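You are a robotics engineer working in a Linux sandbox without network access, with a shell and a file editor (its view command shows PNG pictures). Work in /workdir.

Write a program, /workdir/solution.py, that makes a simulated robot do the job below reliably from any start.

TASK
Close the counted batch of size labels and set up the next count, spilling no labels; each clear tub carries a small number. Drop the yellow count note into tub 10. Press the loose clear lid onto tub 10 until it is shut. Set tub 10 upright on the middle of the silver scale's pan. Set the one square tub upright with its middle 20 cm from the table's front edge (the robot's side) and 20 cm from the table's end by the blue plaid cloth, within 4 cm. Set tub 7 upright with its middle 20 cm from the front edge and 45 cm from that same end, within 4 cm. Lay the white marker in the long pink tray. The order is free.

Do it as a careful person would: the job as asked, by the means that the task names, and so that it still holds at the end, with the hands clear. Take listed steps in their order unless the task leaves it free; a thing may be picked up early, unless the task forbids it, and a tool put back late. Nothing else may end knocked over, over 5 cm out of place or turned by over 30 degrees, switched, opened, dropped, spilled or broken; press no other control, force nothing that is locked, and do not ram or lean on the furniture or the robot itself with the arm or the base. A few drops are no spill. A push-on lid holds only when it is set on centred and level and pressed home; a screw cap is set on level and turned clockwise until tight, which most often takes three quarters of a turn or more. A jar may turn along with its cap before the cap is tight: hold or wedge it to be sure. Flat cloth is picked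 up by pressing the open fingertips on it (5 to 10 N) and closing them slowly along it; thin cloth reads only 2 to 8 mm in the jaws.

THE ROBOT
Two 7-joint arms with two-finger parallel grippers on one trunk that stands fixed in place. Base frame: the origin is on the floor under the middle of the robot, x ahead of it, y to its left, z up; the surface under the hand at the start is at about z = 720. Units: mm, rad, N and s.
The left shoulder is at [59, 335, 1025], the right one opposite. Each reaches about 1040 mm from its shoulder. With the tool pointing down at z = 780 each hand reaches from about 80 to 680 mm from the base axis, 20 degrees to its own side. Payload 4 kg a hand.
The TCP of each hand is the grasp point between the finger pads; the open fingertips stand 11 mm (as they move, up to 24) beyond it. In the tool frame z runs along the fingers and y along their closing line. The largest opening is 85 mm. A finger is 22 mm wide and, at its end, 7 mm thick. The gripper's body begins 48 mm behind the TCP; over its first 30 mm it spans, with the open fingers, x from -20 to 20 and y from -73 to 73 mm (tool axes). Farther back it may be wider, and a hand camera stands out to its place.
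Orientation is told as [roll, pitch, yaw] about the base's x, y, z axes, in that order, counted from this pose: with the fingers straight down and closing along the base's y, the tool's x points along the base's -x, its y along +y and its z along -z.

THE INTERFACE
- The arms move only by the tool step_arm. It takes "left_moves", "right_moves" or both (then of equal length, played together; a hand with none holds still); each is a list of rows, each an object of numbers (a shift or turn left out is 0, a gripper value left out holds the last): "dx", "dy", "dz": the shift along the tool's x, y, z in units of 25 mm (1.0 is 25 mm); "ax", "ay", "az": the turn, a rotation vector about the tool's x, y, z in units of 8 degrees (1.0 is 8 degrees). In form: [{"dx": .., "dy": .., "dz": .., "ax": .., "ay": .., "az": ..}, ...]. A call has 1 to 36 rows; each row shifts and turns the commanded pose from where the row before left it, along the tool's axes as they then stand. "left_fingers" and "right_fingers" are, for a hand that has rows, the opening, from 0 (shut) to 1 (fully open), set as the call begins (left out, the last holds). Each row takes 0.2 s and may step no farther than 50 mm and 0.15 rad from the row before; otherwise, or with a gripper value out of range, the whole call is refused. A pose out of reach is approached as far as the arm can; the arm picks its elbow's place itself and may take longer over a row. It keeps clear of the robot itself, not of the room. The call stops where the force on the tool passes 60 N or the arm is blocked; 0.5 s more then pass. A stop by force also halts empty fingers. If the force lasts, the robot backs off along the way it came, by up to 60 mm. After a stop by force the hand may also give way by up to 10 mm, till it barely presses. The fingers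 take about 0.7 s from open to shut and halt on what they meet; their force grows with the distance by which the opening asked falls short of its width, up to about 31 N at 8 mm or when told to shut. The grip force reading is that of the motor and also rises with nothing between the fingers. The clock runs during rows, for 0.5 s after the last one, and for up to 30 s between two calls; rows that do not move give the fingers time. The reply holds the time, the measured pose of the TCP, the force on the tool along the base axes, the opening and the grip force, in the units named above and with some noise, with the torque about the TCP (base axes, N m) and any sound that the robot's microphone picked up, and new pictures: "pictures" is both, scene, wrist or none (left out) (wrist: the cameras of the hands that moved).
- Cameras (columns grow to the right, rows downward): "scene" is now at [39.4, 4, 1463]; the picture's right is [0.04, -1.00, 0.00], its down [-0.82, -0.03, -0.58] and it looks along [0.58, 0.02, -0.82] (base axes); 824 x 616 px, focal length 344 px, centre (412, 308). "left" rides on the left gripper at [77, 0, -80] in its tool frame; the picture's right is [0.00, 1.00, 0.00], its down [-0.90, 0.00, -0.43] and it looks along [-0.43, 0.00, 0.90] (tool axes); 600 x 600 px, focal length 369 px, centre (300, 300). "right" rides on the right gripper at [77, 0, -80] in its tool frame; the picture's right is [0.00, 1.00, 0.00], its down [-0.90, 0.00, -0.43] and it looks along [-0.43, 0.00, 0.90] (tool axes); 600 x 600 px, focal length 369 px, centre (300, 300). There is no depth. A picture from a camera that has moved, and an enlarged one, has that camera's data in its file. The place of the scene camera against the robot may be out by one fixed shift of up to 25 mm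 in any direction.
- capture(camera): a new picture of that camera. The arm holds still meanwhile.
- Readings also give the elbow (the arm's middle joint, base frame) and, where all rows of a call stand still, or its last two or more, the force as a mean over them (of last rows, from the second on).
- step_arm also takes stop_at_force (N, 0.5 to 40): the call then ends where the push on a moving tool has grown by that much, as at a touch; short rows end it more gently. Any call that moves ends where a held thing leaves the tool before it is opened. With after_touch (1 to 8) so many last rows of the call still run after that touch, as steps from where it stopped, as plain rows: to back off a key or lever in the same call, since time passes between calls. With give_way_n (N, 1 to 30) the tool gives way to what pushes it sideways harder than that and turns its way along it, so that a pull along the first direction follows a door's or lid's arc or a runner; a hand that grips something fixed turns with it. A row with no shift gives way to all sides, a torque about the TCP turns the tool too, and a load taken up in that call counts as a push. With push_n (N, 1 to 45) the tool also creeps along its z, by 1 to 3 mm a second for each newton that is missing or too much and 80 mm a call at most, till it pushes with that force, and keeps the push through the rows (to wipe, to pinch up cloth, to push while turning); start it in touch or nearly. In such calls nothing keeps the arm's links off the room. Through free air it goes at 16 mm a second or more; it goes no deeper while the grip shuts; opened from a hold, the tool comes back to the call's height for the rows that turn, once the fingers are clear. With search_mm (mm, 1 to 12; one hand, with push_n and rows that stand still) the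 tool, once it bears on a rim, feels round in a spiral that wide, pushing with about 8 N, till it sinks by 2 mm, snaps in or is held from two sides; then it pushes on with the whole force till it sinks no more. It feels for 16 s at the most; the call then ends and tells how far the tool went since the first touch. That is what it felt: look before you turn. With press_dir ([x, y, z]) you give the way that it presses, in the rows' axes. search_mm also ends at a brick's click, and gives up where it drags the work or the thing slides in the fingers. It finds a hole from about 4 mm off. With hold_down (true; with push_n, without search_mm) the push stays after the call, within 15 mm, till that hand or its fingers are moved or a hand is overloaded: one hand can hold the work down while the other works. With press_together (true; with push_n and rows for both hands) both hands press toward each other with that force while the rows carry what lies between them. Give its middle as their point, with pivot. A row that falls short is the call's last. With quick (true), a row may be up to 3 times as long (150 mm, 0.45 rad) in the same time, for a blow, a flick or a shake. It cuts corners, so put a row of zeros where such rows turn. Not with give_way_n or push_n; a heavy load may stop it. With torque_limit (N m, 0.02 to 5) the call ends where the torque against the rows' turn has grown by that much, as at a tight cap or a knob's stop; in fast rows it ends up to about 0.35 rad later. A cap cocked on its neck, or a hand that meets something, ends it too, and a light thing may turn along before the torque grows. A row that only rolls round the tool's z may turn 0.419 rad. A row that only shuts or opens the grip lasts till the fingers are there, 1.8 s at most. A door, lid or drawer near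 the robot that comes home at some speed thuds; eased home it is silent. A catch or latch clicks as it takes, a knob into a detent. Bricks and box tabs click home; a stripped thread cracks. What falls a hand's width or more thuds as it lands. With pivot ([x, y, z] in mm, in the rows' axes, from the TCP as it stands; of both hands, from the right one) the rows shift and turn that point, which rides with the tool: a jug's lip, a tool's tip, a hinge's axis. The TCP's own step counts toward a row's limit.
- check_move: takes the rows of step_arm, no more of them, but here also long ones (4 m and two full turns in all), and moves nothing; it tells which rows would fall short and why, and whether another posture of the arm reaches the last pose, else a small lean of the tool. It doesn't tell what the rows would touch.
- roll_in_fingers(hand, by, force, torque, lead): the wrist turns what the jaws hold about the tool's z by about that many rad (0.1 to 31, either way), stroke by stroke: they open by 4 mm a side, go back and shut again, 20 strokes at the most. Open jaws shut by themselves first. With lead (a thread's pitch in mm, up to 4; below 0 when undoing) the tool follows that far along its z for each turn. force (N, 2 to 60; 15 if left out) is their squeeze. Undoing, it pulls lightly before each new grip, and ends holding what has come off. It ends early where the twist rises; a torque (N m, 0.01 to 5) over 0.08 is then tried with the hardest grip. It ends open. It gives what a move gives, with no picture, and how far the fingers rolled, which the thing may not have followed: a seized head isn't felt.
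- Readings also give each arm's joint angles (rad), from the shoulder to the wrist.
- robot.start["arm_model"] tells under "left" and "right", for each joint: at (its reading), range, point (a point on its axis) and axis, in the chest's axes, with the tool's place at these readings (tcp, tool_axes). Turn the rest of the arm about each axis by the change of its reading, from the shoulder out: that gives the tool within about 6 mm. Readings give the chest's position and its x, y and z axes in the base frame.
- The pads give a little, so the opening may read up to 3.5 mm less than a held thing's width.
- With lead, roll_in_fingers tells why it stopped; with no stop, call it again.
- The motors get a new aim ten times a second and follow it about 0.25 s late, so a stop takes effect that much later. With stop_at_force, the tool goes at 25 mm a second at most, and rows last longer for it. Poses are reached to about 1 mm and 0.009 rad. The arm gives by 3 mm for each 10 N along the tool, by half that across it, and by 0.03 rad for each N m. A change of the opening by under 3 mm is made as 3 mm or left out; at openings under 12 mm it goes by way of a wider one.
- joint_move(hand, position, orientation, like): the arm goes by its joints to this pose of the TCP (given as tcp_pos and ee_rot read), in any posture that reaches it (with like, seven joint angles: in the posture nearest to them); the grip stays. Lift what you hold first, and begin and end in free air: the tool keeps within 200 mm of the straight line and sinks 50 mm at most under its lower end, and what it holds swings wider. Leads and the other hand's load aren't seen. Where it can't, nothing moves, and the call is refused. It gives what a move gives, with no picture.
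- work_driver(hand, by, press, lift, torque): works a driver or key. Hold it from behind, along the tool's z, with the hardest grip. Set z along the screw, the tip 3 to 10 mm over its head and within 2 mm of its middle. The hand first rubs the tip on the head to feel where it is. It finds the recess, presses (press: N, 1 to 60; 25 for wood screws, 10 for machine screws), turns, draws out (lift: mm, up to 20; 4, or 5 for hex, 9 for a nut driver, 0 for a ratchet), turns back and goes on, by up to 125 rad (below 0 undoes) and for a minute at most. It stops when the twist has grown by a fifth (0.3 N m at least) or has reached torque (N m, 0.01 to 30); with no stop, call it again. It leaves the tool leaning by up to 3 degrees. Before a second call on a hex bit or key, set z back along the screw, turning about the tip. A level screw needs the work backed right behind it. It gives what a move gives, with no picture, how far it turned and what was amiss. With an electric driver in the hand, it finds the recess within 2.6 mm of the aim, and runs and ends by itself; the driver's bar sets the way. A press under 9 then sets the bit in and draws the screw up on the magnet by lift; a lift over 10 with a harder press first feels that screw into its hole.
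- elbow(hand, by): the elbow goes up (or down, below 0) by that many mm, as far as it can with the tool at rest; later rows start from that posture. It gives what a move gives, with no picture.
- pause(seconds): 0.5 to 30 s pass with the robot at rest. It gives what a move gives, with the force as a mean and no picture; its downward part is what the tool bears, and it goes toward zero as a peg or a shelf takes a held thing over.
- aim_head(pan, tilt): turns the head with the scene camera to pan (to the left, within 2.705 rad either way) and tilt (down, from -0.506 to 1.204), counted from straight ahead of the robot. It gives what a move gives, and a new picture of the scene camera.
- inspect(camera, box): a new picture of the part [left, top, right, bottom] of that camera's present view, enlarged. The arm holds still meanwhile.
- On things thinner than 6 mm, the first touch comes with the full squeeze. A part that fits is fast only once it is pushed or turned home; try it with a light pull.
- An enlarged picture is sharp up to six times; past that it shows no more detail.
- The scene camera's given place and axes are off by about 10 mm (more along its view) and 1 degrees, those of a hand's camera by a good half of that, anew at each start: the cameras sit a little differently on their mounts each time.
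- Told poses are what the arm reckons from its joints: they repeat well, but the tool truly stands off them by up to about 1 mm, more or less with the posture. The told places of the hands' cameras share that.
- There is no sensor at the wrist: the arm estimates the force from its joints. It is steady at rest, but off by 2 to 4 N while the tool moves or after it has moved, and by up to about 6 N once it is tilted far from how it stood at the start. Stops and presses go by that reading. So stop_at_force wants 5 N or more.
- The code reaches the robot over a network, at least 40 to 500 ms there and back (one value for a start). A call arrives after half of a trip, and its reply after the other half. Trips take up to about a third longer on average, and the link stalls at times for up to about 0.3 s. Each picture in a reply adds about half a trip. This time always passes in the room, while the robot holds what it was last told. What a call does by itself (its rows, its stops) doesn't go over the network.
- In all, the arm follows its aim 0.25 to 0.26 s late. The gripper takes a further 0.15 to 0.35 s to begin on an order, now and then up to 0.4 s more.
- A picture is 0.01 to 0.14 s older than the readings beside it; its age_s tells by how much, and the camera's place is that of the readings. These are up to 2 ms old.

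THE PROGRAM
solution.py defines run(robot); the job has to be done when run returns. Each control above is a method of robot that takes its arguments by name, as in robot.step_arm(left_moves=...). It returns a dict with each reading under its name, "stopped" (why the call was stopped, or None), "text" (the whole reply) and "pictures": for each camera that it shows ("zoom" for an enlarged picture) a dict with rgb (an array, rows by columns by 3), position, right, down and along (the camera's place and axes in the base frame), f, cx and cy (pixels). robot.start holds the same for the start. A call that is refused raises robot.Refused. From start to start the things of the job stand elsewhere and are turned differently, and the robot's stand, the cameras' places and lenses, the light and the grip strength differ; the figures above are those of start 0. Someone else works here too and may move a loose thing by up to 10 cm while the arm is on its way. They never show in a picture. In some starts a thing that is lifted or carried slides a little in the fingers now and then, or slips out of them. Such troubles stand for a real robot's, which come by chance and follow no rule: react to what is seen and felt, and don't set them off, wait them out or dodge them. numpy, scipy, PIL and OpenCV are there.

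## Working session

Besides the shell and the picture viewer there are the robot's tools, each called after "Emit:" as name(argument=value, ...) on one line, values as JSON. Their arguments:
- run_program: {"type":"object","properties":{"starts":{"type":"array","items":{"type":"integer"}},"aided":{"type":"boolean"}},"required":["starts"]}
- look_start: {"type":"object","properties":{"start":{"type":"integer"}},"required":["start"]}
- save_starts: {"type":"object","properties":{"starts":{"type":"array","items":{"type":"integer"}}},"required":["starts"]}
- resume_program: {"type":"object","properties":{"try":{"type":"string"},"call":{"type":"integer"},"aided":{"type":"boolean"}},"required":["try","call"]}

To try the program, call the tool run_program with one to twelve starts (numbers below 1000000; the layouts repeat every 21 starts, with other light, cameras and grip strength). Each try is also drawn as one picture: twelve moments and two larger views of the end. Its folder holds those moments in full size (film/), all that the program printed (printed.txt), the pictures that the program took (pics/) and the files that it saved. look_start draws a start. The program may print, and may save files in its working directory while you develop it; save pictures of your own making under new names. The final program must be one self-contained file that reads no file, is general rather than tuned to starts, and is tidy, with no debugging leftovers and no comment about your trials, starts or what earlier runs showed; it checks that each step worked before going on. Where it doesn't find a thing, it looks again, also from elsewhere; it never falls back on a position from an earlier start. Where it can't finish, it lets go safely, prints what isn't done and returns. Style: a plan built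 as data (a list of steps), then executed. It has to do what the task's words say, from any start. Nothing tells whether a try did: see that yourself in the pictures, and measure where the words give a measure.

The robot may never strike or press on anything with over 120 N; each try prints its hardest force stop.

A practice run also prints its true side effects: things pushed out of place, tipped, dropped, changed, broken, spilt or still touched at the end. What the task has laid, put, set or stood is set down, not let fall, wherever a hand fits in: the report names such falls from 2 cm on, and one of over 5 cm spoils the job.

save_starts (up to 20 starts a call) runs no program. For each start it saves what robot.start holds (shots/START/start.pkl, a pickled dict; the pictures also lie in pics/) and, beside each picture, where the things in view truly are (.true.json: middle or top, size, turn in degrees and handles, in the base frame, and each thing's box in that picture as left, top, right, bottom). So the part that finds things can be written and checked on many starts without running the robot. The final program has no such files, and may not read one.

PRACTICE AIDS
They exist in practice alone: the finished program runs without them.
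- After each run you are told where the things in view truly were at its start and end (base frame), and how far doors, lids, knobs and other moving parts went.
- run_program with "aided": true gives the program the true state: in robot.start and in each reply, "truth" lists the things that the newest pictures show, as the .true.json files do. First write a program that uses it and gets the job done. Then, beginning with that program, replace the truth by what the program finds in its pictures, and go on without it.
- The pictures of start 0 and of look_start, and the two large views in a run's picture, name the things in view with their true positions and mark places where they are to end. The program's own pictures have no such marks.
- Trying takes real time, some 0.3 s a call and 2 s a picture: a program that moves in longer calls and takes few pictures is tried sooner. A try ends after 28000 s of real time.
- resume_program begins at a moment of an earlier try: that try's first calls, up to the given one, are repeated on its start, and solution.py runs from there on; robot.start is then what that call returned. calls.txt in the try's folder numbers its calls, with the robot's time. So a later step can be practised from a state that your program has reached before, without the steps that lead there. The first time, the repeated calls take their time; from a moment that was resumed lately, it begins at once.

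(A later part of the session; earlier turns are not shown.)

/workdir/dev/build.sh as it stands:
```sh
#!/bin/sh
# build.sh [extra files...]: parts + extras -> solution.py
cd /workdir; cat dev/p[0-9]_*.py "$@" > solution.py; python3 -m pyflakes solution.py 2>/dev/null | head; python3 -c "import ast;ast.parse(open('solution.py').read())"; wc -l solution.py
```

```bash
cd /workdir; cat dev/p1*.py; cat dev/debug.py
```

```text
import math
from dataclasses import dataclass, replace
from functools import cache
from itertools import combinations, product

import cv2
import numpy as np
from scipy.optimize import least_squares
from scipy.spatial.distance import cdist
from scipy.spatial.transform import Rotation

X, Y, Z = np.eye(3)
TABLE_Z = 720.0
WORK_MIDDLE, WORK_REACH = np.array([620.0, 0.0, TABLE_Z]), (360, 600)
TRAVEL_Z = 900.0            # the TCP crosses the table at this height or above
TIP = 24.3                  # nearly shut fingertips stand this far beyond the TCP
OPEN = 85.0
FINGERS_DOWN = np.diag([-1.0, 1.0, -1.0])


class Trouble(Exception):
    """A step did not go as meant; the text says what was seen or felt."""


class Blocked(Trouble):
    """A trouble that trying again at once would not mend."""


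# ---------------------------------------------------------------- geometry

def turn(axis, degrees):
    return cv2.Rodrigues(np.asarray(axis, float) * math.radians(degrees))[0]


def rotvec(matrix):
    return Rotation.from_matrix(matrix).as_rotvec()


def heading(degrees):
    return turn(Z, degrees) @ X


def bearing(vector):
    return math.degrees(math.atan2(vector[1], vector[0]))


def wrap(degrees, period=360.0):
    return (degrees + period / 2) % period - period / 2


def norm(vector):
    return float(np.linalg.norm(vector))


def at_height(point, z):
    return np.array([point[0], point[1], z], float)


def down(yaw):
    """Tool axes with the fingers straight down and the camera looking along yaw."""
    return turn(Z, yaw) @ FINGERS_DOWN


@dataclass
class Pose:
    p: np.ndarray
    R: np.ndarray

    def __matmul__(self, other):
        return Pose(self.p + self.R @ other.p, self.R @ other.R)

    def inverse(self):
        return Pose(-self.R.T @ self.p, self.R.T)

    def apply(self, points):
        return np.asarray(points, float) @ self.R.T + self.p

    def shifted(self, by):
        return Pose(self.p + by, self.R)

    def backed(self, mm):
        return self.shifted(-mm * self.R[:, 2])

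    def toward(self, other, part):
        swing = Rotation.from_rotvec(part * rotvec(self.R.T @ other.R)).as_matrix()
        return Pose(self.p + part * (other.p - self.p), self.R @ swing)

    def gap(self, other):
        """Distance in mm and angle in degrees to another pose."""
        return norm(other.p - self.p), math.degrees(norm(rotvec(self.R.T @ other.R)))

    @property
    def yaw(self):
        return bearing(self.R[:, 0])

    @property
    def facing(self):
        """For a tool: the way that its camera looks."""
        return bearing(-self.R[:, 0])

    @property
    def tilt(self):
        return math.degrees(math.acos(min(1.0, abs(self.R[2, 2]))))


def level(point, yaw):
    return Pose(np.asarray(point, float), turn(Z, yaw))


def tips_at(point, axes):
    """The tool pose that has its fingertips at this point."""
    return Pose(np.asarray(point, float) - TIP * axes[:, 2], axes)


# ---------------------------------------------------------------- the arms

class Kinematics:
    """The arm as robot.start describes it, to choose postures and grips within reach."""

    EASY = np.array([0.0, 0.8, -0.7, 1.6, 0.6, 1.0, 0.0])

    def __init__(self, start, side):
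        model = start["arm_model"][side]
        chest = Pose(np.array(start["chest position"]), np.array(start["chest axes"]).T)
        self.zero = np.array(model["at"])
        self.low, self.high = np.array(model["range"]).T
        self.points = chest.apply(model["point"])
        self.axes = np.array(model["axis"]) @ chest.R.T
        self.axes /= np.linalg.norm(self.axes, axis=1, keepdims=True)
        self.tool = chest @ Pose(np.array(model["tcp"]), np.array(model["tool_axes"]).T)

    def forward(self, joints):
        frame, points, axes = Pose(np.zeros(3), np.eye(3)), [], []
        for point, axis, angle in zip(self.points, self.axes, joints - self.zero):
            points.append(frame.apply(point))
            axes.append(frame.R @ axis)
            spin = cv2.Rodrigues(axis * angle)[0]
            frame = frame @ Pose(point - spin @ point, spin)
        return frame @ self.tool, np.array(points), np.array(axes)

    def solve(self, goal, joints, rounds, ease=0.0):
        """Joint angles for the pose, or None; ease draws the elbow toward an easy posture."""
        joints = np.array(joints, float)
        for k in range(rounds):
            tool, points, axes = self.forward(joints)
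            error = np.r_[(goal.p - tool.p) / 300, rotvec(goal.R @ tool.R.T)]
            easing = ease if k < rounds - 5 else 0.0
            if norm(error) < 3e-3 and not easing:
                return joints
            jacobian = np.vstack([np.cross(axes, tool.p - points).T / 300, axes.T])
            inverse = jacobian.T @ np.linalg.inv(jacobian @ jacobian.T + 3e-4 * np.eye(6))
            pull = easing * (self.EASY - joints) * [0, 0.5, 1, 0, 0.2, 0, 0]
            step = inverse @ error + (np.eye(7) - inverse @ jacobian) @ pull
            joints += step * min(1.0, 0.4 / max(abs(step).max(), 1e-9))
        return None

    def posture(self, goal):
        """The elbow-up posture for a pose, or None."""
        seed = self.EASY.copy()
        tool, _, axes = self.forward(seed)
        seed[6] = math.radians(wrap(goal.yaw - tool.yaw)) * np.sign(axes[6, 2])
        joints = self.solve(goal, seed, 24, ease=0.7)
        if joints is not None:
            joints[6] = wrap(joints[6], 2 * math.pi)
        return joints

    def margin(self, route):
        """The least room (rad) that any joint keeps along the route; -1 if out of reach."""
        joints = self.posture(route[0])
        least = 1.0
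        for a, b in zip(route, route[1:] or route):
            mm, degrees = a.gap(b)
            count = math.ceil(max(mm / 60, degrees / 20, 1))
            for k in range(count + 1):
                if joints is not None:
                    joints = self.solve(a.toward(b, k / count), joints, 10)
                if joints is None:
                    return -1.0
                room = np.minimum(joints - self.low, self.high - joints)
                least = min(least, room.min(), joints[3] - 0.35)
        return least


class Link:
    """The robot's controls, with the newest readings and all sounds kept."""

    def __init__(self, robot):
        self.robot = robot
        self.readings = dict(robot.start)
        self.heard = ""

    def __call__(self, control, **arguments):
        reply = getattr(self.robot, control)(**arguments)
        self.readings.update(reply)
        self.heard += "".join(line for line in reply["text"].splitlines() if "heard" in line)
        return reply


# ==== development only: log of calls and findings
import pickle, traceback, time as _time
np.set_printoptions(precision=1, suppress=True, linewidth=200)
_TN = {'the note':'count note','the lid':'tub lid','tub 10':'number 10 tub','tub 10 with its lid':'tub lid','tub 7':'number 7 tub','the square tub':'square number 8 tub','the scale':'kitchen scale','the tray':'long pink tray','the marker':'marker pen'}
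_L = []; _V = []; _T = {}; _N = [0]; _W = []; _OUT = []
def _log(*a):
    _L.append(f"[{_N[0]}] " + " ".join(str(x) for x in a))
_print = print
def print(*a):
    _log("PRINT", *a); _print(f"[{_N[0]}]", *a)
_call = Link.__call__
def _logged(self, control, **k):
    o = _call(self, control, **k); _N[0] += 1
    if o.get('truth') is not None:
        _T.clear(); _T.update({t['name']: t for t in o['truth']})
    side = k.get('hand') or k.get('camera') or ('left' if 'left_moves' in k else 'right')
    if control in ('step_arm', 'joint_move'):
        extra = [l[:160] for l in o['text'].split('\n') if not l.startswith(('left_','right_','chest','head','time_s','pictures','left joints','right joints'))]
        opt = {a: (round(b, 2) if isinstance(b, float) else b) for a, b in k.items() if a in ('stop_at_force','push_n', side+'_fingers')}
        _log(f"t{o['time_s']:.0f}", control[:5], side[0], len(k.get(side+'_moves', ())), opt or '', np.array(o[side+'_tcp_pos']), np.degrees(o[side+'_ee_rot']).round(), 'w', o[side+'_grip_width'], 'F', o[side+'_force'], extra or '')
    return o
Link.__call__ = _logged
_vinit = View.__init__
def _view(self, picture, mount=None, tool=None, opening=OPEN):
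    _vinit(self, picture, mount, tool, opening); self.n = _N[0]
    if mount is not None and not any(v['picture'] is picture for v in _V):
        _V.append(dict(n=_N[0], picture=picture, mount=(mount.p, mount.R), tool=tool and (tool.p, tool.R), opening=opening, truth=dict(_T), fits=[]))
    self.rec = next((v for v in _V if v['picture'] is picture), None)
View.__init__ = _view
def _err(shape, pose):
    t = _T.get(_TN.get(shape.name))
    if not t: return ''
    return f"ERR {pose.p[:2] - t['centre'][:2]} {wrap(pose.yaw - 90 - (t.get('yaw') or 0), 90):.1f} truez {t['centre'][2]} tilt {t.get('tilt')}"
_support = support
def support(shape, views, pose):
    r = _support(shape, views, pose)
    if len(views) == 1 and views[0].rec:
        _log('   fit', shape.name, pose.p, f"yaw {pose.yaw:.1f} tilt {pose.tilt:.1f} s {r[0]:.2f} v {r[1]:.2f}", _err(shape, pose) if r[0] > .5 else '')
        views[0].rec['fits'].append((shape.name, pose.p, pose.R, r))
    return r
_ls = least_squares
def least_squares(f, x, **k):
    r = _ls(f, x, **k)
    if k['f_scale'] < 1: _log('inliers', int(np.sum(np.all(abs(f(r.x).reshape(2, -1)) < 1.2, axis=0))), len(f(r.x)) // 2)
    return r
_read = read_number
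def read_number(view, frame):
    r = _read(view, frame); _log('   number', r); view.rec['fits'].append(('sticker', frame.p, frame.R, r)); return r
_stock = World.take_stock
def _stocked(self):
    _W.append(self); r = _stock(self)
    for h in self.hands: _log('mount', h.side, h.mount.p, np.degrees(rotvec(h.mount.R)))
    _log('table', self.table.p, round(self.table.yaw, 2), self.side)
    for s, p in self.where.items(): _log('survey', s.name, p.p, round(p.yaw, 1))
    return r
World.take_stock = _stocked
_perform = perform
def perform(world, step):
    _log('=====', step.words); return _perform(world, step)
_run = run
def run(robot):
    try:
        _run(robot)
    except Exception:
        print(traceback.format_exc())
    finally:
        open('log.txt', 'w').write("\n".join(_L) + "\n")
        pickle.dump(_V, open('views.pkl', 'wb'))
        _print('calls', _N[0], 'cpu', round(_time.process_time()))
def _differs(self, other):
    change = cv2.blur(bright(*cv2.split(self.rgb)) - bright(*cv2.split(other.rgb)), (3, 3))
    n = _T.get('count note'); t = _T.get('number 10 tub')
    _log('   change', np.sum(abs(change - np.median(change)) > 0.45), (t['centre'][:2], t['yaw']) if t else '', [int(c[2]) - 720 for c in n['own_corners']] if n else '')
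    return _dif(self, other)
_dif = View.differs_from; View.differs_from = _differs
```

```bash
cd /workdir; cat dev/p2*.py
```

```text
# ---------------------------------------------------------------- pictures

def pale(r, g, b):
    return np.log(np.minimum(np.minimum(r, g), b) + 15)


def pale_without_glare(r, g, b):
    return np.where(np.minimum(np.minimum(r, g), b) > 235, np.nan, pale(r, g, b))


def bright(r, g, b):
    return np.log((r + g + b) / 3 + 10)


def yellow(r, g, b):
    return 2.0 * (np.minimum(r, g) - b) / (np.maximum(r, g) + 15)


def pink(r, g, b):
    return np.clip(5 * np.minimum(b - g, r - b) / (r + 25), 0, 0.7)


def green(r, g, b):
    return (g - r) / (g + r + 20)


def grey(r, g, b):
    return (np.minimum(np.minimum(r, g), b) + 3) / (np.maximum(np.maximum(r, g), b) + 3)


def wooden(r, g, b):
    return np.maximum(r - g, 12) / 60


def gripper_parts(opening):
    """Corner points, in the tool frame, of convex parts that enclose the fingers."""
    half = opening / 2
    tip = math.sqrt(57.5 ** 2 - (half - 5.5) ** 2) - 33
    finger = [(11, half, tip), (11, half + 8, tip), (11, half, tip - 38), (11, half + 17, tip - 38)]
    links = [(18, half, tip - 38), (18, half + 28, tip - 38), (20, 0, -55), (20, 70, -55)]
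    return [np.array([(sx * x, sy * y, z) for x, y, z in part for sx in (-1, 1)])
            for part in (finger, links) for sy in (-1, 1)]


class View:
    """A picture with its camera's place, corrected by the mount, and the fingers left out."""

    def __init__(self, picture, mount=None, tool=None, opening=OPEN):
        self.rgb = picture["rgb"].astype(np.float32)
        self.focal = picture["f"]
        self.centre = np.array([picture["cx"], picture["cy"]]) - 0.5
        axes = np.array([picture["right"], picture["down"], picture["along"]], float).T
        self.camera = Pose(np.array(picture["position"], float), axes)
        if mount is not None:
            self.camera = self.camera @ mount
        self.hidden = np.zeros(self.rgb.shape[:2], np.uint8)
        for part in gripper_parts(opening) if tool is not None else ():
            hull = cv2.convexHull(self.pixels(tool.apply(part)).astype(np.int32))
            cv2.fillConvexPoly(self.hidden, hull, 1)
        self.hidden = cv2.dilate(self.hidden, np.ones((9, 9), np.uint8))
        self.cues = {}

    def pixels(self, points):
        local = self.camera.inverse().apply(points)
        return self.centre + self.focal * local[..., :2] / np.maximum(local[..., 2:], 1.0)

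    def rays(self, pixels):
        """Unit directions in the camera's frame."""
        rays = np.c_[(pixels - self.centre) / self.focal, np.ones(len(pixels))]
        return rays / np.linalg.norm(rays, axis=1, keepdims=True)

    def sample(self, cue, points):
        """The cue at a table of points; NaN where they are not in sight."""
        if cue not in self.cues:
            self.cues[cue] = np.where(self.hidden, np.nan, cue(*cv2.split(self.rgb)))
        pixels = np.clip(self.pixels(points), -9, 9999).astype(np.float32)
        return cv2.remap(self.cues[cue].astype(np.float32), pixels, None, cv2.INTER_LINEAR,
                         borderValue=float("nan"))

    def differs_from(self, other):
        """Whether more than a speck has changed against another picture from the same place."""
        change = cv2.blur(bright(*cv2.split(self.rgb)) - bright(*cv2.split(other.rgb)), (3, 3))
        return np.sum(abs(change - np.median(change)) > 0.45) > 450

    def grain(self, points):
        """Millimetres to a pixel at these points."""
        return np.linalg.norm(points - self.camera.p, axis=-1) / self.focal


def grid(xs, ys, z=0.0):
    return np.stack(np.broadcast_arrays(xs[:, None], ys[None, :], z), axis=-1)


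def patch(views, cue, pose, xs, ys):
    """The median of a cue over a patch of a thing; NaN if it is not in sight."""
    points = pose.apply(grid(np.linspace(*xs, 9), np.linspace(*ys, 7)))
    values = np.concatenate([view.sample(cue, points).ravel() for view in views])
    values = values[np.isfinite(values)]
    return float(np.median(values)) if len(values) > 10 else math.nan


def landmarks(view):
    """Small marks in the table's wood: their rough places, the rays to them, and their looks."""
    cell = 0.8
    table = grid(*(WORK_MIDDLE[k] + np.arange(-WORK_REACH[k], WORK_REACH[k], 10) for k in (0, 1)),
                 TABLE_Z)
    shown = table[(np.nan_to_num(view.sample(wooden, table)) > 0.4) & (view.grain(table) < 1.5)]
    marks = ()
    if len(shown) > 50:
        points = grid(*(np.arange(shown[:, k].min(), shown[:, k].max() + 10, cell) for k in (0, 1)),
                      TABLE_Z)
        wood = cv2.blur(np.nan_to_num(view.sample(wooden, points)), (5, 5)) > 0.4
        wood = cv2.erode(wood.astype(np.uint8), np.ones((15, 15), np.uint8))
        plan = np.nan_to_num(view.sample(bright, points), nan=4.5)
        plan = np.clip(128 + 300 * (plan - cv2.GaussianBlur(plan, (0, 0), 10)), 0, 255)
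        sift = cv2.SIFT_create(3000, 3, 0.01, 12, 1.6, True)
        marks, looks = sift.detectAndCompute(plan.astype(np.uint8), wood)
    if not marks:
        return np.zeros((0, 3)), np.zeros((0, 3)), np.zeros((0, 128), np.float32)
    places = points[0, 0] + cell * np.array([(mark.pt[1], mark.pt[0], 0) for mark in marks])
    return places, view.rays(view.pixels(places)), looks


def shared_marks(marks_a, marks_b):
    """The rays, from each of two views, to the marks that both show."""
    (places_a, rays_a, looks_a), (places_b, rays_b, looks_b) = marks_a, marks_b
    near = (cdist(places_a, places_b) < 70).astype(np.uint8)
    rivals = cv2.BFMatcher().knnMatch(looks_a, looks_b, k=2, mask=near) if near.any() else []
    best = [two[0] for two in rivals if len(two) == 2 and two[0].distance < 0.8 * two[1].distance]
    return rays_a[[pair.queryIdx for pair in best]], rays_b[[pair.trainIdx for pair in best]]


def crossing(camera_a, rays_a, camera_b, rays_b):
    """For pairs of rays: how far they pass each other, how high, and the sine of their angle."""
    a, b = rays_a @ camera_a.R.T, rays_b @ camera_b.R.T
    across, base = np.cross(a, b), camera_b.p - camera_a.p
    sine = np.linalg.norm(across, axis=1) + 1e-9
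    along = np.sum(np.cross(base, b) * across, axis=1) / sine ** 2
    return across @ base / sine, camera_a.p[2] + along * a[:, 2] - TABLE_Z, sine


def find_mounts(views, owners):
    """How each hand camera (owner 0 or 1) sits against its told place, from marks that views share."""
    marks = [landmarks(view) for view in views]
    pairs = []
    for a, b in combinations(range(len(views)), 2):
        rays_a, rays_b = shared_marks(marks[a], marks[b])
        miss, height, sine = crossing(views[a].camera, rays_a, views[b].camera, rays_b)
        likely = (abs(miss) < 35) & (abs(height - 20) * sine < 45) & (sine > 0.08)
        pairs.append((a, rays_a[likely], b, rays_b[likely]))

    def mounts(x):
        return [Pose(own[:3], cv2.Rodrigues(np.radians(own[3:]))[0]) for own in x.reshape(2, 6)]

    def errors(x):
        both = mounts(x)
        cameras = [view.camera @ both[owner] for view, owner in zip(views, owners)]
        met = [crossing(cameras[a], rays_a, cameras[b], rays_b) for a, rays_a, b, rays_b in pairs]
        return np.concatenate([miss for miss, _, _ in met] + [h * s for _, h, s in met])

    x, limit = np.zeros(12), np.array([30.0, 30.0, 35.0, 3.0, 3.0, 3.0] * 2)
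    for scale in (6, 2, 0.7):
        x = least_squares(errors, x, loss="cauchy", f_scale=scale, bounds=(-limit, limit),
                          x_scale=limit).x
    agree = np.all(abs(errors(x).reshape(2, -1)) < 1.2, axis=0)
    seen_by = np.array([(owners[a], owners[b]) for a, rays, b, _ in pairs for _ in rays])
    if min(np.sum(np.any(seen_by[agree] == owner, axis=1)) for owner in range(2)) < 40:
        raise Trouble("the hand cameras' pictures do not agree with each other")
    return mounts(x)


# ---------------------------------------------------------------- finding outlines

@dataclass(frozen=True)
class Shape:
    """A thing as its outline from above: a rounded rectangle, long along its own x."""
    name: str
    length: float
    width: float
    corner: float
    height: float           # of the outline over what the thing stands on
    cue: object             # what is higher inside the outline than outside
    band: float = 0.0       # the width of the rim, if only that shows
    number: str = ""
    sure: float = 0.68      # the share of the outline that has to show
    in_sight: float = 0.75  # the share of it that a close look has in sight, glare aside
    blur: float = 0.7       # how far off the outline its edge may show, besides a pixel
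    beyond: tuple = (0.0, 2.0)      # how far the body stands past the outline's ends, and over it

    def outline(self):
        """Points along the outline and their outward normals."""
        points, normals = [], []
        for side in range(4):
            out, along = heading(90 * side), heading(90 * side + 90)
            size = np.array([self.length, self.width])[[side % 2, 1 - side % 2]]
            deep, wide = size / 2 - self.corner
            count = max(2, min(20, round(wide / 2.5)))
            for part in (np.arange(count) + 0.5) / count * 2 - 1:
                points.append((deep + self.corner) * out + part * wide * along)
                normals.append(out)
            for angle in (22.5, 45, 67.5) if self.corner > 10 else ():
                normals.append(heading(90 * side + angle))
                points.append(deep * out + wide * along + self.corner * normals[-1])
        return np.array(points), np.array(normals)

    def distance(self, pose, points):
        """How far points lie outside the thing's body."""
        local = pose.inverse().apply(points)
        core = np.array([self.length / 2 + self.beyond[0], self.width / 2]) - self.corner
        beside = np.linalg.norm(np.maximum(abs(local[..., :2]) - core, 0), axis=-1) - self.corner
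        return np.maximum(beside, local[..., 2] - self.beyond[1])

    def underside(self):
        body = replace(self, length=self.length + 2 * self.beyond[0])
        return body.outline()[0] - self.height * Z


def contrast(shape, sample):
    """How strongly the outline shows, from 0 to 1; sample(mm) gives the cue that far outside it."""
    inside = sample(-(shape.band / 2 or 3.5))
    step = inside - sample(3.0)
    if shape.band:
        step = np.minimum(step, inside - sample(-shape.band - 2.0) + 0.1)
    return np.tanh(np.maximum(step, -0.05) / 0.4)


def search(shape, views, middle, reach, yaws=(-90, 90), count=4):
    """The likeliest level places of the outline within reach (x, y) of the middle."""
    cell, bins = 2.0, 24
    points, normals = shape.outline()
    radius = np.linalg.norm(points, axis=1).max()
    border = int(radius / cell) + 2
    inner = (np.broadcast_to(reach, 2) / cell).astype(int)
    places = grid(*(middle[k] + cell * np.arange(-inner[k] - border, inner[k] + border + 1)
                    for k in range(2)), middle[2])
    shows = np.zeros((bins,) + places.shape[:2], np.float32)
    weights = np.zeros_like(shows)
    for view in views:
        plan = view.sample(shape.cue, places)
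        weight = (view.grain(places) ** -3).astype(np.float32)
        for k in range(bins):
            out = heading(k * 360 / bins) / cell
            value = contrast(shape, lambda mm: cv2.warpAffine(
                plan, np.array([[1, 0, -mm * out[1]], [0, 1, -mm * out[0]]]), plan.shape[::-1]))
            shows[k] += weight * np.nan_to_num(value)
            weights[k] += weight * np.isfinite(value)
    shows = np.where(weights > 0, shows / (weights + 1e-9), np.float32(0.15))
    best = np.full(2 * inner + 1, -1.0, np.float32)
    best_yaw = np.zeros_like(best)
    for yaw in np.arange(*yaws, min(8.0, math.degrees(4.0 / radius))):
        total = np.zeros_like(best)
        corners = np.rint(points @ turn(Z, yaw).T / cell).astype(int) + border
        for (i, j, _), normal in zip(corners, normals):
            k = round((bearing(normal) + yaw) * bins / 360) % bins
            total += shows[k, i:i + best.shape[0], j:j + best.shape[1]]
        best_yaw[total > best] = yaw
        best = np.maximum(best, total)
    found = []
    for _ in range(count):
        i, j = np.unravel_index(best.argmax(), best.shape)
        if best[i, j] > 0:
            found.append(level(places[i + border, j + border], best_yaw[i, j]))
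        best[max(i - 12, 0):i + 13, max(j - 12, 0):j + 13] = 0
    return found


FLAT, LOOSE = [0, 1, 5], [0, 1, 2, 3, 4, 5]     # the shifts and turns that a fit may change


def edge_offsets(shape, view, pose, slack):
    """For each point of the outline: how far outside it the edge shows, and how clearly."""
    points, normals = shape.outline()
    span = max(1, round(view.grain(pose.p) / 0.2))
    offsets = 0.2 * np.arange(-round(slack / 0.2) - 2 * span, round(slack / 0.2) + 2 * span + 1)
    across = points[:, None] + offsets[:, None] * normals[:, None]
    profile = np.mean([view.sample(shape.cue, pose.apply(across + mm * np.cross(Z, normals)[:, None]))
                       for mm in (-1.5, 0, 1.5)], axis=0)
    profile = cv2.blur(np.nan_to_num(profile), (span | 1, 1)) + 0 * profile.sum(axis=1, keepdims=True)
    steps = (profile[:, :-2 * span] - profile[:, 2 * span:])[:, span:-span]
    offsets = offsets[2 * span:-2 * span]
    picks = np.nan_to_num(steps * (1 - 0.3 * (offsets / slack) ** 2)).argmax(axis=1)
    return offsets[picks], steps[np.arange(len(picks)), picks]


def fit(shape, views, pose, free=FLAT, slacks=(4.0, 2.5, 1.6, 1.6)):
    """The pose drawn onto the edges in the pictures."""
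    points, normals = shape.outline()
    for slack in slacks:
        rows, offsets, weights = [], [], []
        for view in views:
            offset, step = edge_offsets(shape, view, pose, slack)
            ray = points - pose.inverse().apply(view.camera.p)
            sense = normals - np.outer(np.sum(normals * ray, axis=1) / ray[:, 2], Z)
            rows.append(np.c_[sense, np.cross(points, sense) / 100][:, free])
            offsets.append(offset)
            weights.append(np.clip(np.nan_to_num(step) / 0.25, 0, 1) / view.grain(pose.p) ** 2)
        rows, offsets, weights = (np.concatenate(part) for part in (rows, offsets, weights))
        change, trust = np.zeros(6), weights
        for _ in range(8):
            normal = (rows.T * trust) @ rows + 0.05 * np.eye(len(free))
            change[free] = np.linalg.solve(normal, (rows.T * trust) @ offsets)
            trust = weights / (1 + ((rows @ change[free] - offsets) / (0.3 * slack)) ** 2) ** 2
        pose = pose @ Pose(change[:3], cv2.Rodrigues(change[3:] / 100)[0])
    return pose


def support(shape, views, pose):
    """The share of the outline in sight that has its edge in place, and the share in sight."""
    hits, weights = [], []
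    for view in views:
        offset, step = edge_offsets(shape, view, pose, shape.blur + 2.3)
        grain = view.grain(pose.p)
        hits.append((abs(offset) < shape.blur + grain) & (np.nan_to_num(step) > 0.07))
        weights.append(np.isfinite(step) / grain ** 3)
    hits, weights = np.array(hits), np.array(weights)
    seen = weights.sum(axis=0) > 0
    if not seen.any():
        return 0.0, 0.0
    shares = (hits * weights).sum(axis=0)[seen] / weights.sum(axis=0)[seen]
    return float(shares.mean()), float(seen.mean())


NOTE = Shape("the note", 46, 45.5, 0, 1, yellow, sure=0.55, blur=1.2)
LID = Shape("the lid", 161.5, 109.7, 22, 4, pale, band=10)
TUB_10 = Shape("tub 10", 158.6, 106.8, 20.5, 56.5, pale, band=4.5, number="10")
TUB_7 = Shape("tub 7", 158.4, 105.3, 20.5, 42.4, pale, band=4.5, number="7")
SQUARE_TUB = Shape("the square tub", 158.7, 158.7, 20.5, 71.2, pale, band=4.5, sure=0.64, blur=1.3)
SHUT_TUB = replace(LID, name="tub 10 with its lid", height=58, cue=pale_without_glare, sure=0.5,
                   in_sight=0.5)
SCALE = Shape("the scale", 219.5, 169, 20, 17.5, grey, sure=0.6, blur=2.0)
TRAY = Shape("the tray", 420, 43, 7, 7.5, pink, beyond=(0, 3.5))
MARKER = Shape("the marker", 107, 14.4, 0, 7, pale, beyond=(30, 7))
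LID_ON_TUB = 59.0           # the height of the loose lid's outline over the table
MARKER_IN_TRAY = 11.0
NOTE_YELLOW = 0.9
HALF_TURN = level((0, 0, 0), 180)


class TableCorner(Shape):
    """The front edge and one end of the table; x runs back along the end, width along the front."""

    def outline(self):
        front = [(0, part * self.width, 0) for part in np.linspace(0.04, 1, 40)]
        end = [(part * self.length, 0, 0) for part in np.linspace(0.04, 1, 40)]
        return np.array(front + end), np.array([-X] * 40 + [-np.sign(self.width) * Y] * 40)


def cloth_side(views):
    """+1 if the blue cloth lies to the robot's left, -1 if to its right."""
    votes = 0
    for view in views:
        r, g, b = cv2.split(cv2.blur(view.rgb, (9, 9)))
        rows, columns = np.nonzero((b > 1.3 * r + 3) & (b > g) & (view.hidden == 0))
        rays = view.rays(np.c_[columns, rows]) @ view.camera.R.T
        votes += np.sign(view.camera.p[1] + 400 * rays[:, 1]).sum()
    return 1 if votes >= 0 else -1


def has_wide_rim(views, pose):
    """Whether an even band runs inside the outline, as on the lid and not on an open tub."""
    points, normals = LID.outline()
    across = pose.apply(points[:, None] - np.linspace(2, 9.5, 11)[:, None] * normals[:, None])
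    spread = np.concatenate([np.ptp(view.sample(pale, across), axis=1) for view in views])
    return np.sum(spread < 0.28) > np.sum(spread >= 0.28)


def has_whole_rim(shape, views, pose):
    """Whether the rim is pale all the way round, not pieced together from other things' rims."""
    points, normals = shape.outline()
    across = pose.apply(points[:, None] - np.array([0.5, 2, 3.5])[:, None] * normals[:, None])
    balance = 0.0
    for view in views:
        rim = view.sample(pale, across).max(axis=1)
        rim = rim[np.isfinite(rim)]
        if len(rim):
            balance += np.sum((rim > np.percentile(rim, 75) - 0.35) - 0.9) / view.grain(pose.p) ** 3
    return balance > 0


def vetted(shape, views, pose):
    """The pose with its x toward the thing's telling end; None if the thing's marks are not there."""
    ends = [pose, pose @ HALF_TURN]
    if shape is SCALE:
        display = [patch(views, green, end, (72, 100), (-25, 25)) for end in ends]
        return ends[int(display[1] > display[0])] if np.isfinite(display).all() else None
    if shape is MARKER:
        barrel = patch(views, pale, pose, (-25, 25), (-3, 3))
        caps = np.nan_to_num([barrel - patch(views, bright, end, (57, 70), (-3, 3)) for end in ends])
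        return ends[caps.argmax()] if caps.max() > 0.9 else None
    if shape is NOTE:
        return pose if patch(views, yellow, pose, (-15, 15), (-15, 15)) > NOTE_YELLOW else None
    if shape in (LID, SHUT_TUB):
        return pose if has_wide_rim(views, pose) else None
    if shape in (SQUARE_TUB, TUB_7):
        return pose if has_whole_rim(shape, views, pose) else None
    return pose


def sticker(shape, end):
    """The sticker's frame on the tub's end wall: x to the right and y down, seen from outside."""
    wall = turn(Y, 12) @ np.array([Y, -Z, -X]).T
    return end @ Pose(np.array([shape.length / 2 - 8, 0, -20]), wall)


def read_number(view, frame):
    """The number from 1 to 10 that shows on a sticker, or None."""
    cell = 0.4
    points = grid(np.arange(-18, 18, cell), np.arange(-16, 16, cell)).transpose(1, 0, 2)
    picture = view.sample(bright, frame.apply(points))
    picture = cv2.GaussianBlur(np.exp(np.nan_to_num(picture)), (0, 0), 0.7)
    scores = {}
    for number in map(str, range(1, 11)):
        ink = np.zeros((120, 200), np.uint8)
        cv2.putText(ink, number, (20, 100), cv2.FONT_HERSHEY_SIMPLEX, 3.5, 255, 15)
        left, top, width, height = cv2.boundingRect(ink)
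        ink = ink[top:top + height, left:left + width]
        scores[number] = -1.0
        for tall, narrow in product((7, 8, 9, 10, 11), (0.6, 0.75, 0.9)):
            size = round(tall * narrow * width / height / cell), round(tall / cell)
            paper = 255 - np.pad(cv2.resize(ink, size, interpolation=cv2.INTER_AREA), 4)
            paper = cv2.GaussianBlur(paper.astype(np.float32), (0, 0), 1.0)
            match = cv2.matchTemplate(picture, paper, cv2.TM_CCOEFF_NORMED)
            scores[number] = max(scores[number], float(match.max()))
    best = max(scores, key=scores.get)
    return best if scores[best] > 0.65 else None
```

```bash
cd /workdir; dev/build.sh dev/debug.py; cat dev/t1.py | head -60; cat dev/lg.sh; cat dev/xr.sh; cat dev/q19.py
```

```text
1595 solution.py
exec(open('dev/lib.py').read())
class R: Refused=KeyError
r=R(); r.start=pickle.load(open('shots/8/start.pkl','rb')); w=World(r)
for h in w.hands:
    print(h.side,'rest',h.arm.posture(h.rest),h.arm.margin([h.rest]))
    for a,b,d,y in SURVEY:
        t=time.time(); p=h.vantage(np.array([a,b*h.sign,720.]),d,y*h.sign); print(p.p,round(p.facing),round(p.tilt),h.arm.posture(p),round(time.time()-t,2))
for pt in ((590,310,721),(490,70,778),(800,256,792),(878,-34,764),(784,58,727),(380,494,721),(330,-20,778)):
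    for h in w.hands:
        try: p=h.vantage(np.array(pt,float),230,100*h.sign); print(pt,h.side,p.p,round(p.facing),round(p.tilt),'cam',p.apply(CAMERA))
        except Trouble as e: print(pt,e)
w.table=level((380,550,720),0)
w.where={NOTE:level((590,310,721),19),LID:level((550,-70,726),0),TUB_10:level((487,70,778),9),TUB_7:level((878,-34,764),-11),SQUARE_TUB:level((800,256,792),0),SCALE:level((520,-250,738),180),TRAY:level((675,-185,731),90),MARKER:level((777,49,727),53)}
def tr(shape,goals,onto=()):
    t=time.time(); pl=plan_carry(w,shape,goals); h,g,goal=pl.hand,pl.grip,pl.goal; p=w.where[shape]@g.hold
    print(shape.name,h.side,p.p,round(p.facing),'z axis',p.R[:,2],'goal',goal.p,round(goal.yaw),[q.p for q in pl.way],round(time.time()-t,2)); w.where[shape]=goal
tr(LID,lid_seats(w.where[TUB_10])); w.where[SHUT_TUB]=w.where.pop(LID); del w.where[TUB_10]
tr(SHUT_TUB,[level(pan_middle(w),y) for y in (0,180,90,270)],[SCALE])
tr(SQUARE_TUB,[level(w.on_table(200,200)+72*Z,y) for y in (0,30,-30)])
tr(TUB_7,[level(w.on_table(200,450)+44*Z,y-11) for y in (0,30,-30)])
tr(MARKER,[w.where[TRAY]@level((a,0,0),y) for a in (0,45,-45,90,-90) for y in (0,180)],[TRAY])
#!/usr/bin/env python3
# lg.sh run from to [f]: compact log, best fit of each thing a call; f = only fits/prints
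import sys,re
run,a,b=sys.argv[1],int(sys.argv[2]),int(sys.argv[3]); only=len(sys.argv)>4
L=[l.rstrip('\n') for l in open(f'/workdir/runs/{run}/log.txt') if l.startswith('[') and a<=int(l[1:l.index(']')])<=b]
best={}
for l in L:
    m=re.match(r'\[(\d+)\] +fit ([^\[]+)\[.* s ([\d.]+) v',l)
    if m and float(m[3])>best.get((m[1],m[2]),(-1,))[0]: best[m[1],m[2]]=(float(m[3]),l)
keep={v[1] for v in best.values()}
for l in L:
    if ' fit ' in l:
        if l not in keep: continue
        keep.discard(l)
    elif only and not re.search('PRINT|=====|number|heard|left the tool',l): continue
    l=re.sub(r' t\d+ ',' ',l).replace('step_ ','').replace(' tilt 0.0','')
    l=re.sub(r"\{'\w+_fingers': ([\d.]+)\}",r'f\1',l); l=re.sub(r"\{'stop_at_force': (\d+)\}",r's\1',l)
    l=re.sub(r'\["stopped in row (\d+) \([a-z ]+\): the force on the tool changed.*',r'TOUCH\1',l); l=re.sub(r"\['stopped in row (\d+) \([a-z ]+\): the held thing left.*",r'LEFT\1',l)
    l=re.sub(r'tilt (0|None|90) *$','',l); l=re.sub(r' +',' ',l).replace('[ ','[').replace(' ]',']').replace('.]',']').replace('-0. ','0 ').replace('. ',' ')
    if not re.search(r'TOUCH|push|LEFT| s\d',l): l=re.sub(r' F \[.*?\]','',l)
    print(l[:150])
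#!/bin/sh
# xr.sh exp.py run : parts + debug + world restored from that run's log (for resume); exp defines exp(w)
cd /workdir; python3 - $2 > /tmp/model.py <<'PY'
import pickle,sys,re,numpy as np
run=sys.argv[1]; n=int(run.split('start')[1])%21
s=pickle.load(open(f'shots/{n}/start.pkl','rb'))
def L(x): return {k:L(v) for k,v in x.items()} if isinstance(x,dict) else np.asarray(x).tolist()
print("_MODEL =",L({k:s[k] for k in ('arm_model','chest position','chest axes')}))
log=open(f'runs/{run}/log.txt').read()
num=lambda t:[float(x) for x in t.split()]
print('_MOUNTS =',[(num(m[1]),num(m[2])) for m in re.finditer(r'mount \w+ \[(.*?)\] \[(.*?)\]',log)][:2])
m=re.search(r'table \[(.*?)\] (\S+)',log); print('_TABLE =',(num(m[1]),float(m[2])))
print('_WHERE =',{m[1]:(num(m[2]),float(m[3])) for m in re.finditer(r'survey (.*?) \[(.*?)\] (\S+)',log)})
print('''
def _run(robot):
    robot.start.update(_MODEL); w=World(robot)
    if 'left_tcp_pos' not in robot.start: w.link('pause',seconds=0.5)
    for h,(p,r) in zip(w.hands,_MOUNTS): h.mount=Pose(np.array(p),cv2.Rodrigues(np.radians(r))[0])
    w.table=level(*_TABLE); w.corner=TableCorner("the table", 280, -450, 0, 0, wooden)
    for s in THINGS:
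        if s.name in _WHERE: w.where[s]=level(*_WHERE[s.name])
    exp(w)
def hide(w):
    h=w.working; h.rise(); h.swing(Pose(np.array([200,700*h.sign,1040.]),down(90*h.sign))); w.link('aim_head',pan=2.6,tilt=-0.5)
''')
PY
cat dev/p[0-9]_*.py dev/debug.py /tmp/model.py $1 > solution.py
import re,glob,sys,os
import numpy as np
for d in sorted(glob.glob('/workdir/runs/%s*_start*'%(sys.argv[1] if len(sys.argv)>1 else '0'))):
    f=d+'/log.txt'
    if not os.path.exists(f): continue
    L=open(f).read().split('\n'); t=0; last={}; out=[]; best={}
    if len(L)<300: continue
    for l in L:
        m=re.match(r'\[(\d+)\] survey (.*?) \[(.*?)\]',l)
        if m: last[m[2]]=(int(m[1]),np.array(m[3].split(),float)[:2])
        m=re.match(r'\[(\d+)\] +fit (.*?) \[(.*?)\] yaw ([-\d.]+) tilt \S+ s ([\d.]+) v ([\d.]+)',l)
        if m and float(m[5])>0.72 and float(m[6])>0.5:
            k=(int(m[1]),m[2])
            if k not in best or best[k][0]<float(m[5]): best[k]=(float(m[5]),np.array(m[3].split(),float)[:2])
        if 'PRINT' in l and 'All steps' not in l: out.append(l.replace('PRINT ','')[:110])
    moves=[]
    for (n,name),(s,p) in sorted(best.items(),key=lambda e:e[0]):
        if name in last and 12<np.linalg.norm(p-last[name][1])<108: moves.append(f'{name}:{last[name][0]}-{n}:{np.round(p-last[name][1]).astype(int).tolist()}')
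        last[name]=(n,p)
    print(os.path.basename(d),moves,out[:5])
```

```bash
cd /workdir; time python3 dev/t1.py | tail -7
```

```text
(330, -20, 778) left [320.68  32.86 910.8 ] 100 15 cam [ 330.  -20. 1008.]
(330, -20, 778) right [320.68 -72.86 910.8 ] -100 15 cam [ 330.  -20. 1008.]
the lid right [ 550.   -119.85  747.  ] 0 z axis [ 0.  0. -1.] goal [487.  70. 779.] 9 [array([550., -70., 809.]), array([487., -70., 809.]), array([487.,  70., 809.])] 0.42
tub 10 with its lid right [494.8   20.76 800.  ] -171 z axis [ 0.  0. -1.] goal [ 538. -250.  796.] 0 [array([487.,  70., 822.]), array([ 538., -250.,  822.])] 0.33
the square tub left [722.73 256.   796.71] 90 z axis [ 0.19 -0.   -0.98] goal [580. 350. 792.] 0 [array([800., 256., 810.]), array([650., 256., 810.]), array([580., 350., 810.])] 0.78
tub 7 right [802.   -21.29 768.27] -96 z axis [ 0.25  0.38 -0.89] goal [580. 100. 764.] -11 [array([878., -34., 802.]), array([728., -34., 802.]), array([580., 100., 802.])] 0.92
the marker right [777.04  49.05 746.65] -127 z axis [ 0.23  0.3  -0.93] goal [ 675. -140.  731.] 90 [array([777.,  49., 765.]), array([ 675., -140.,  765.])] 1.74
real	0m8.406s
user	0m6.642s
sys	0m0.218s
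```

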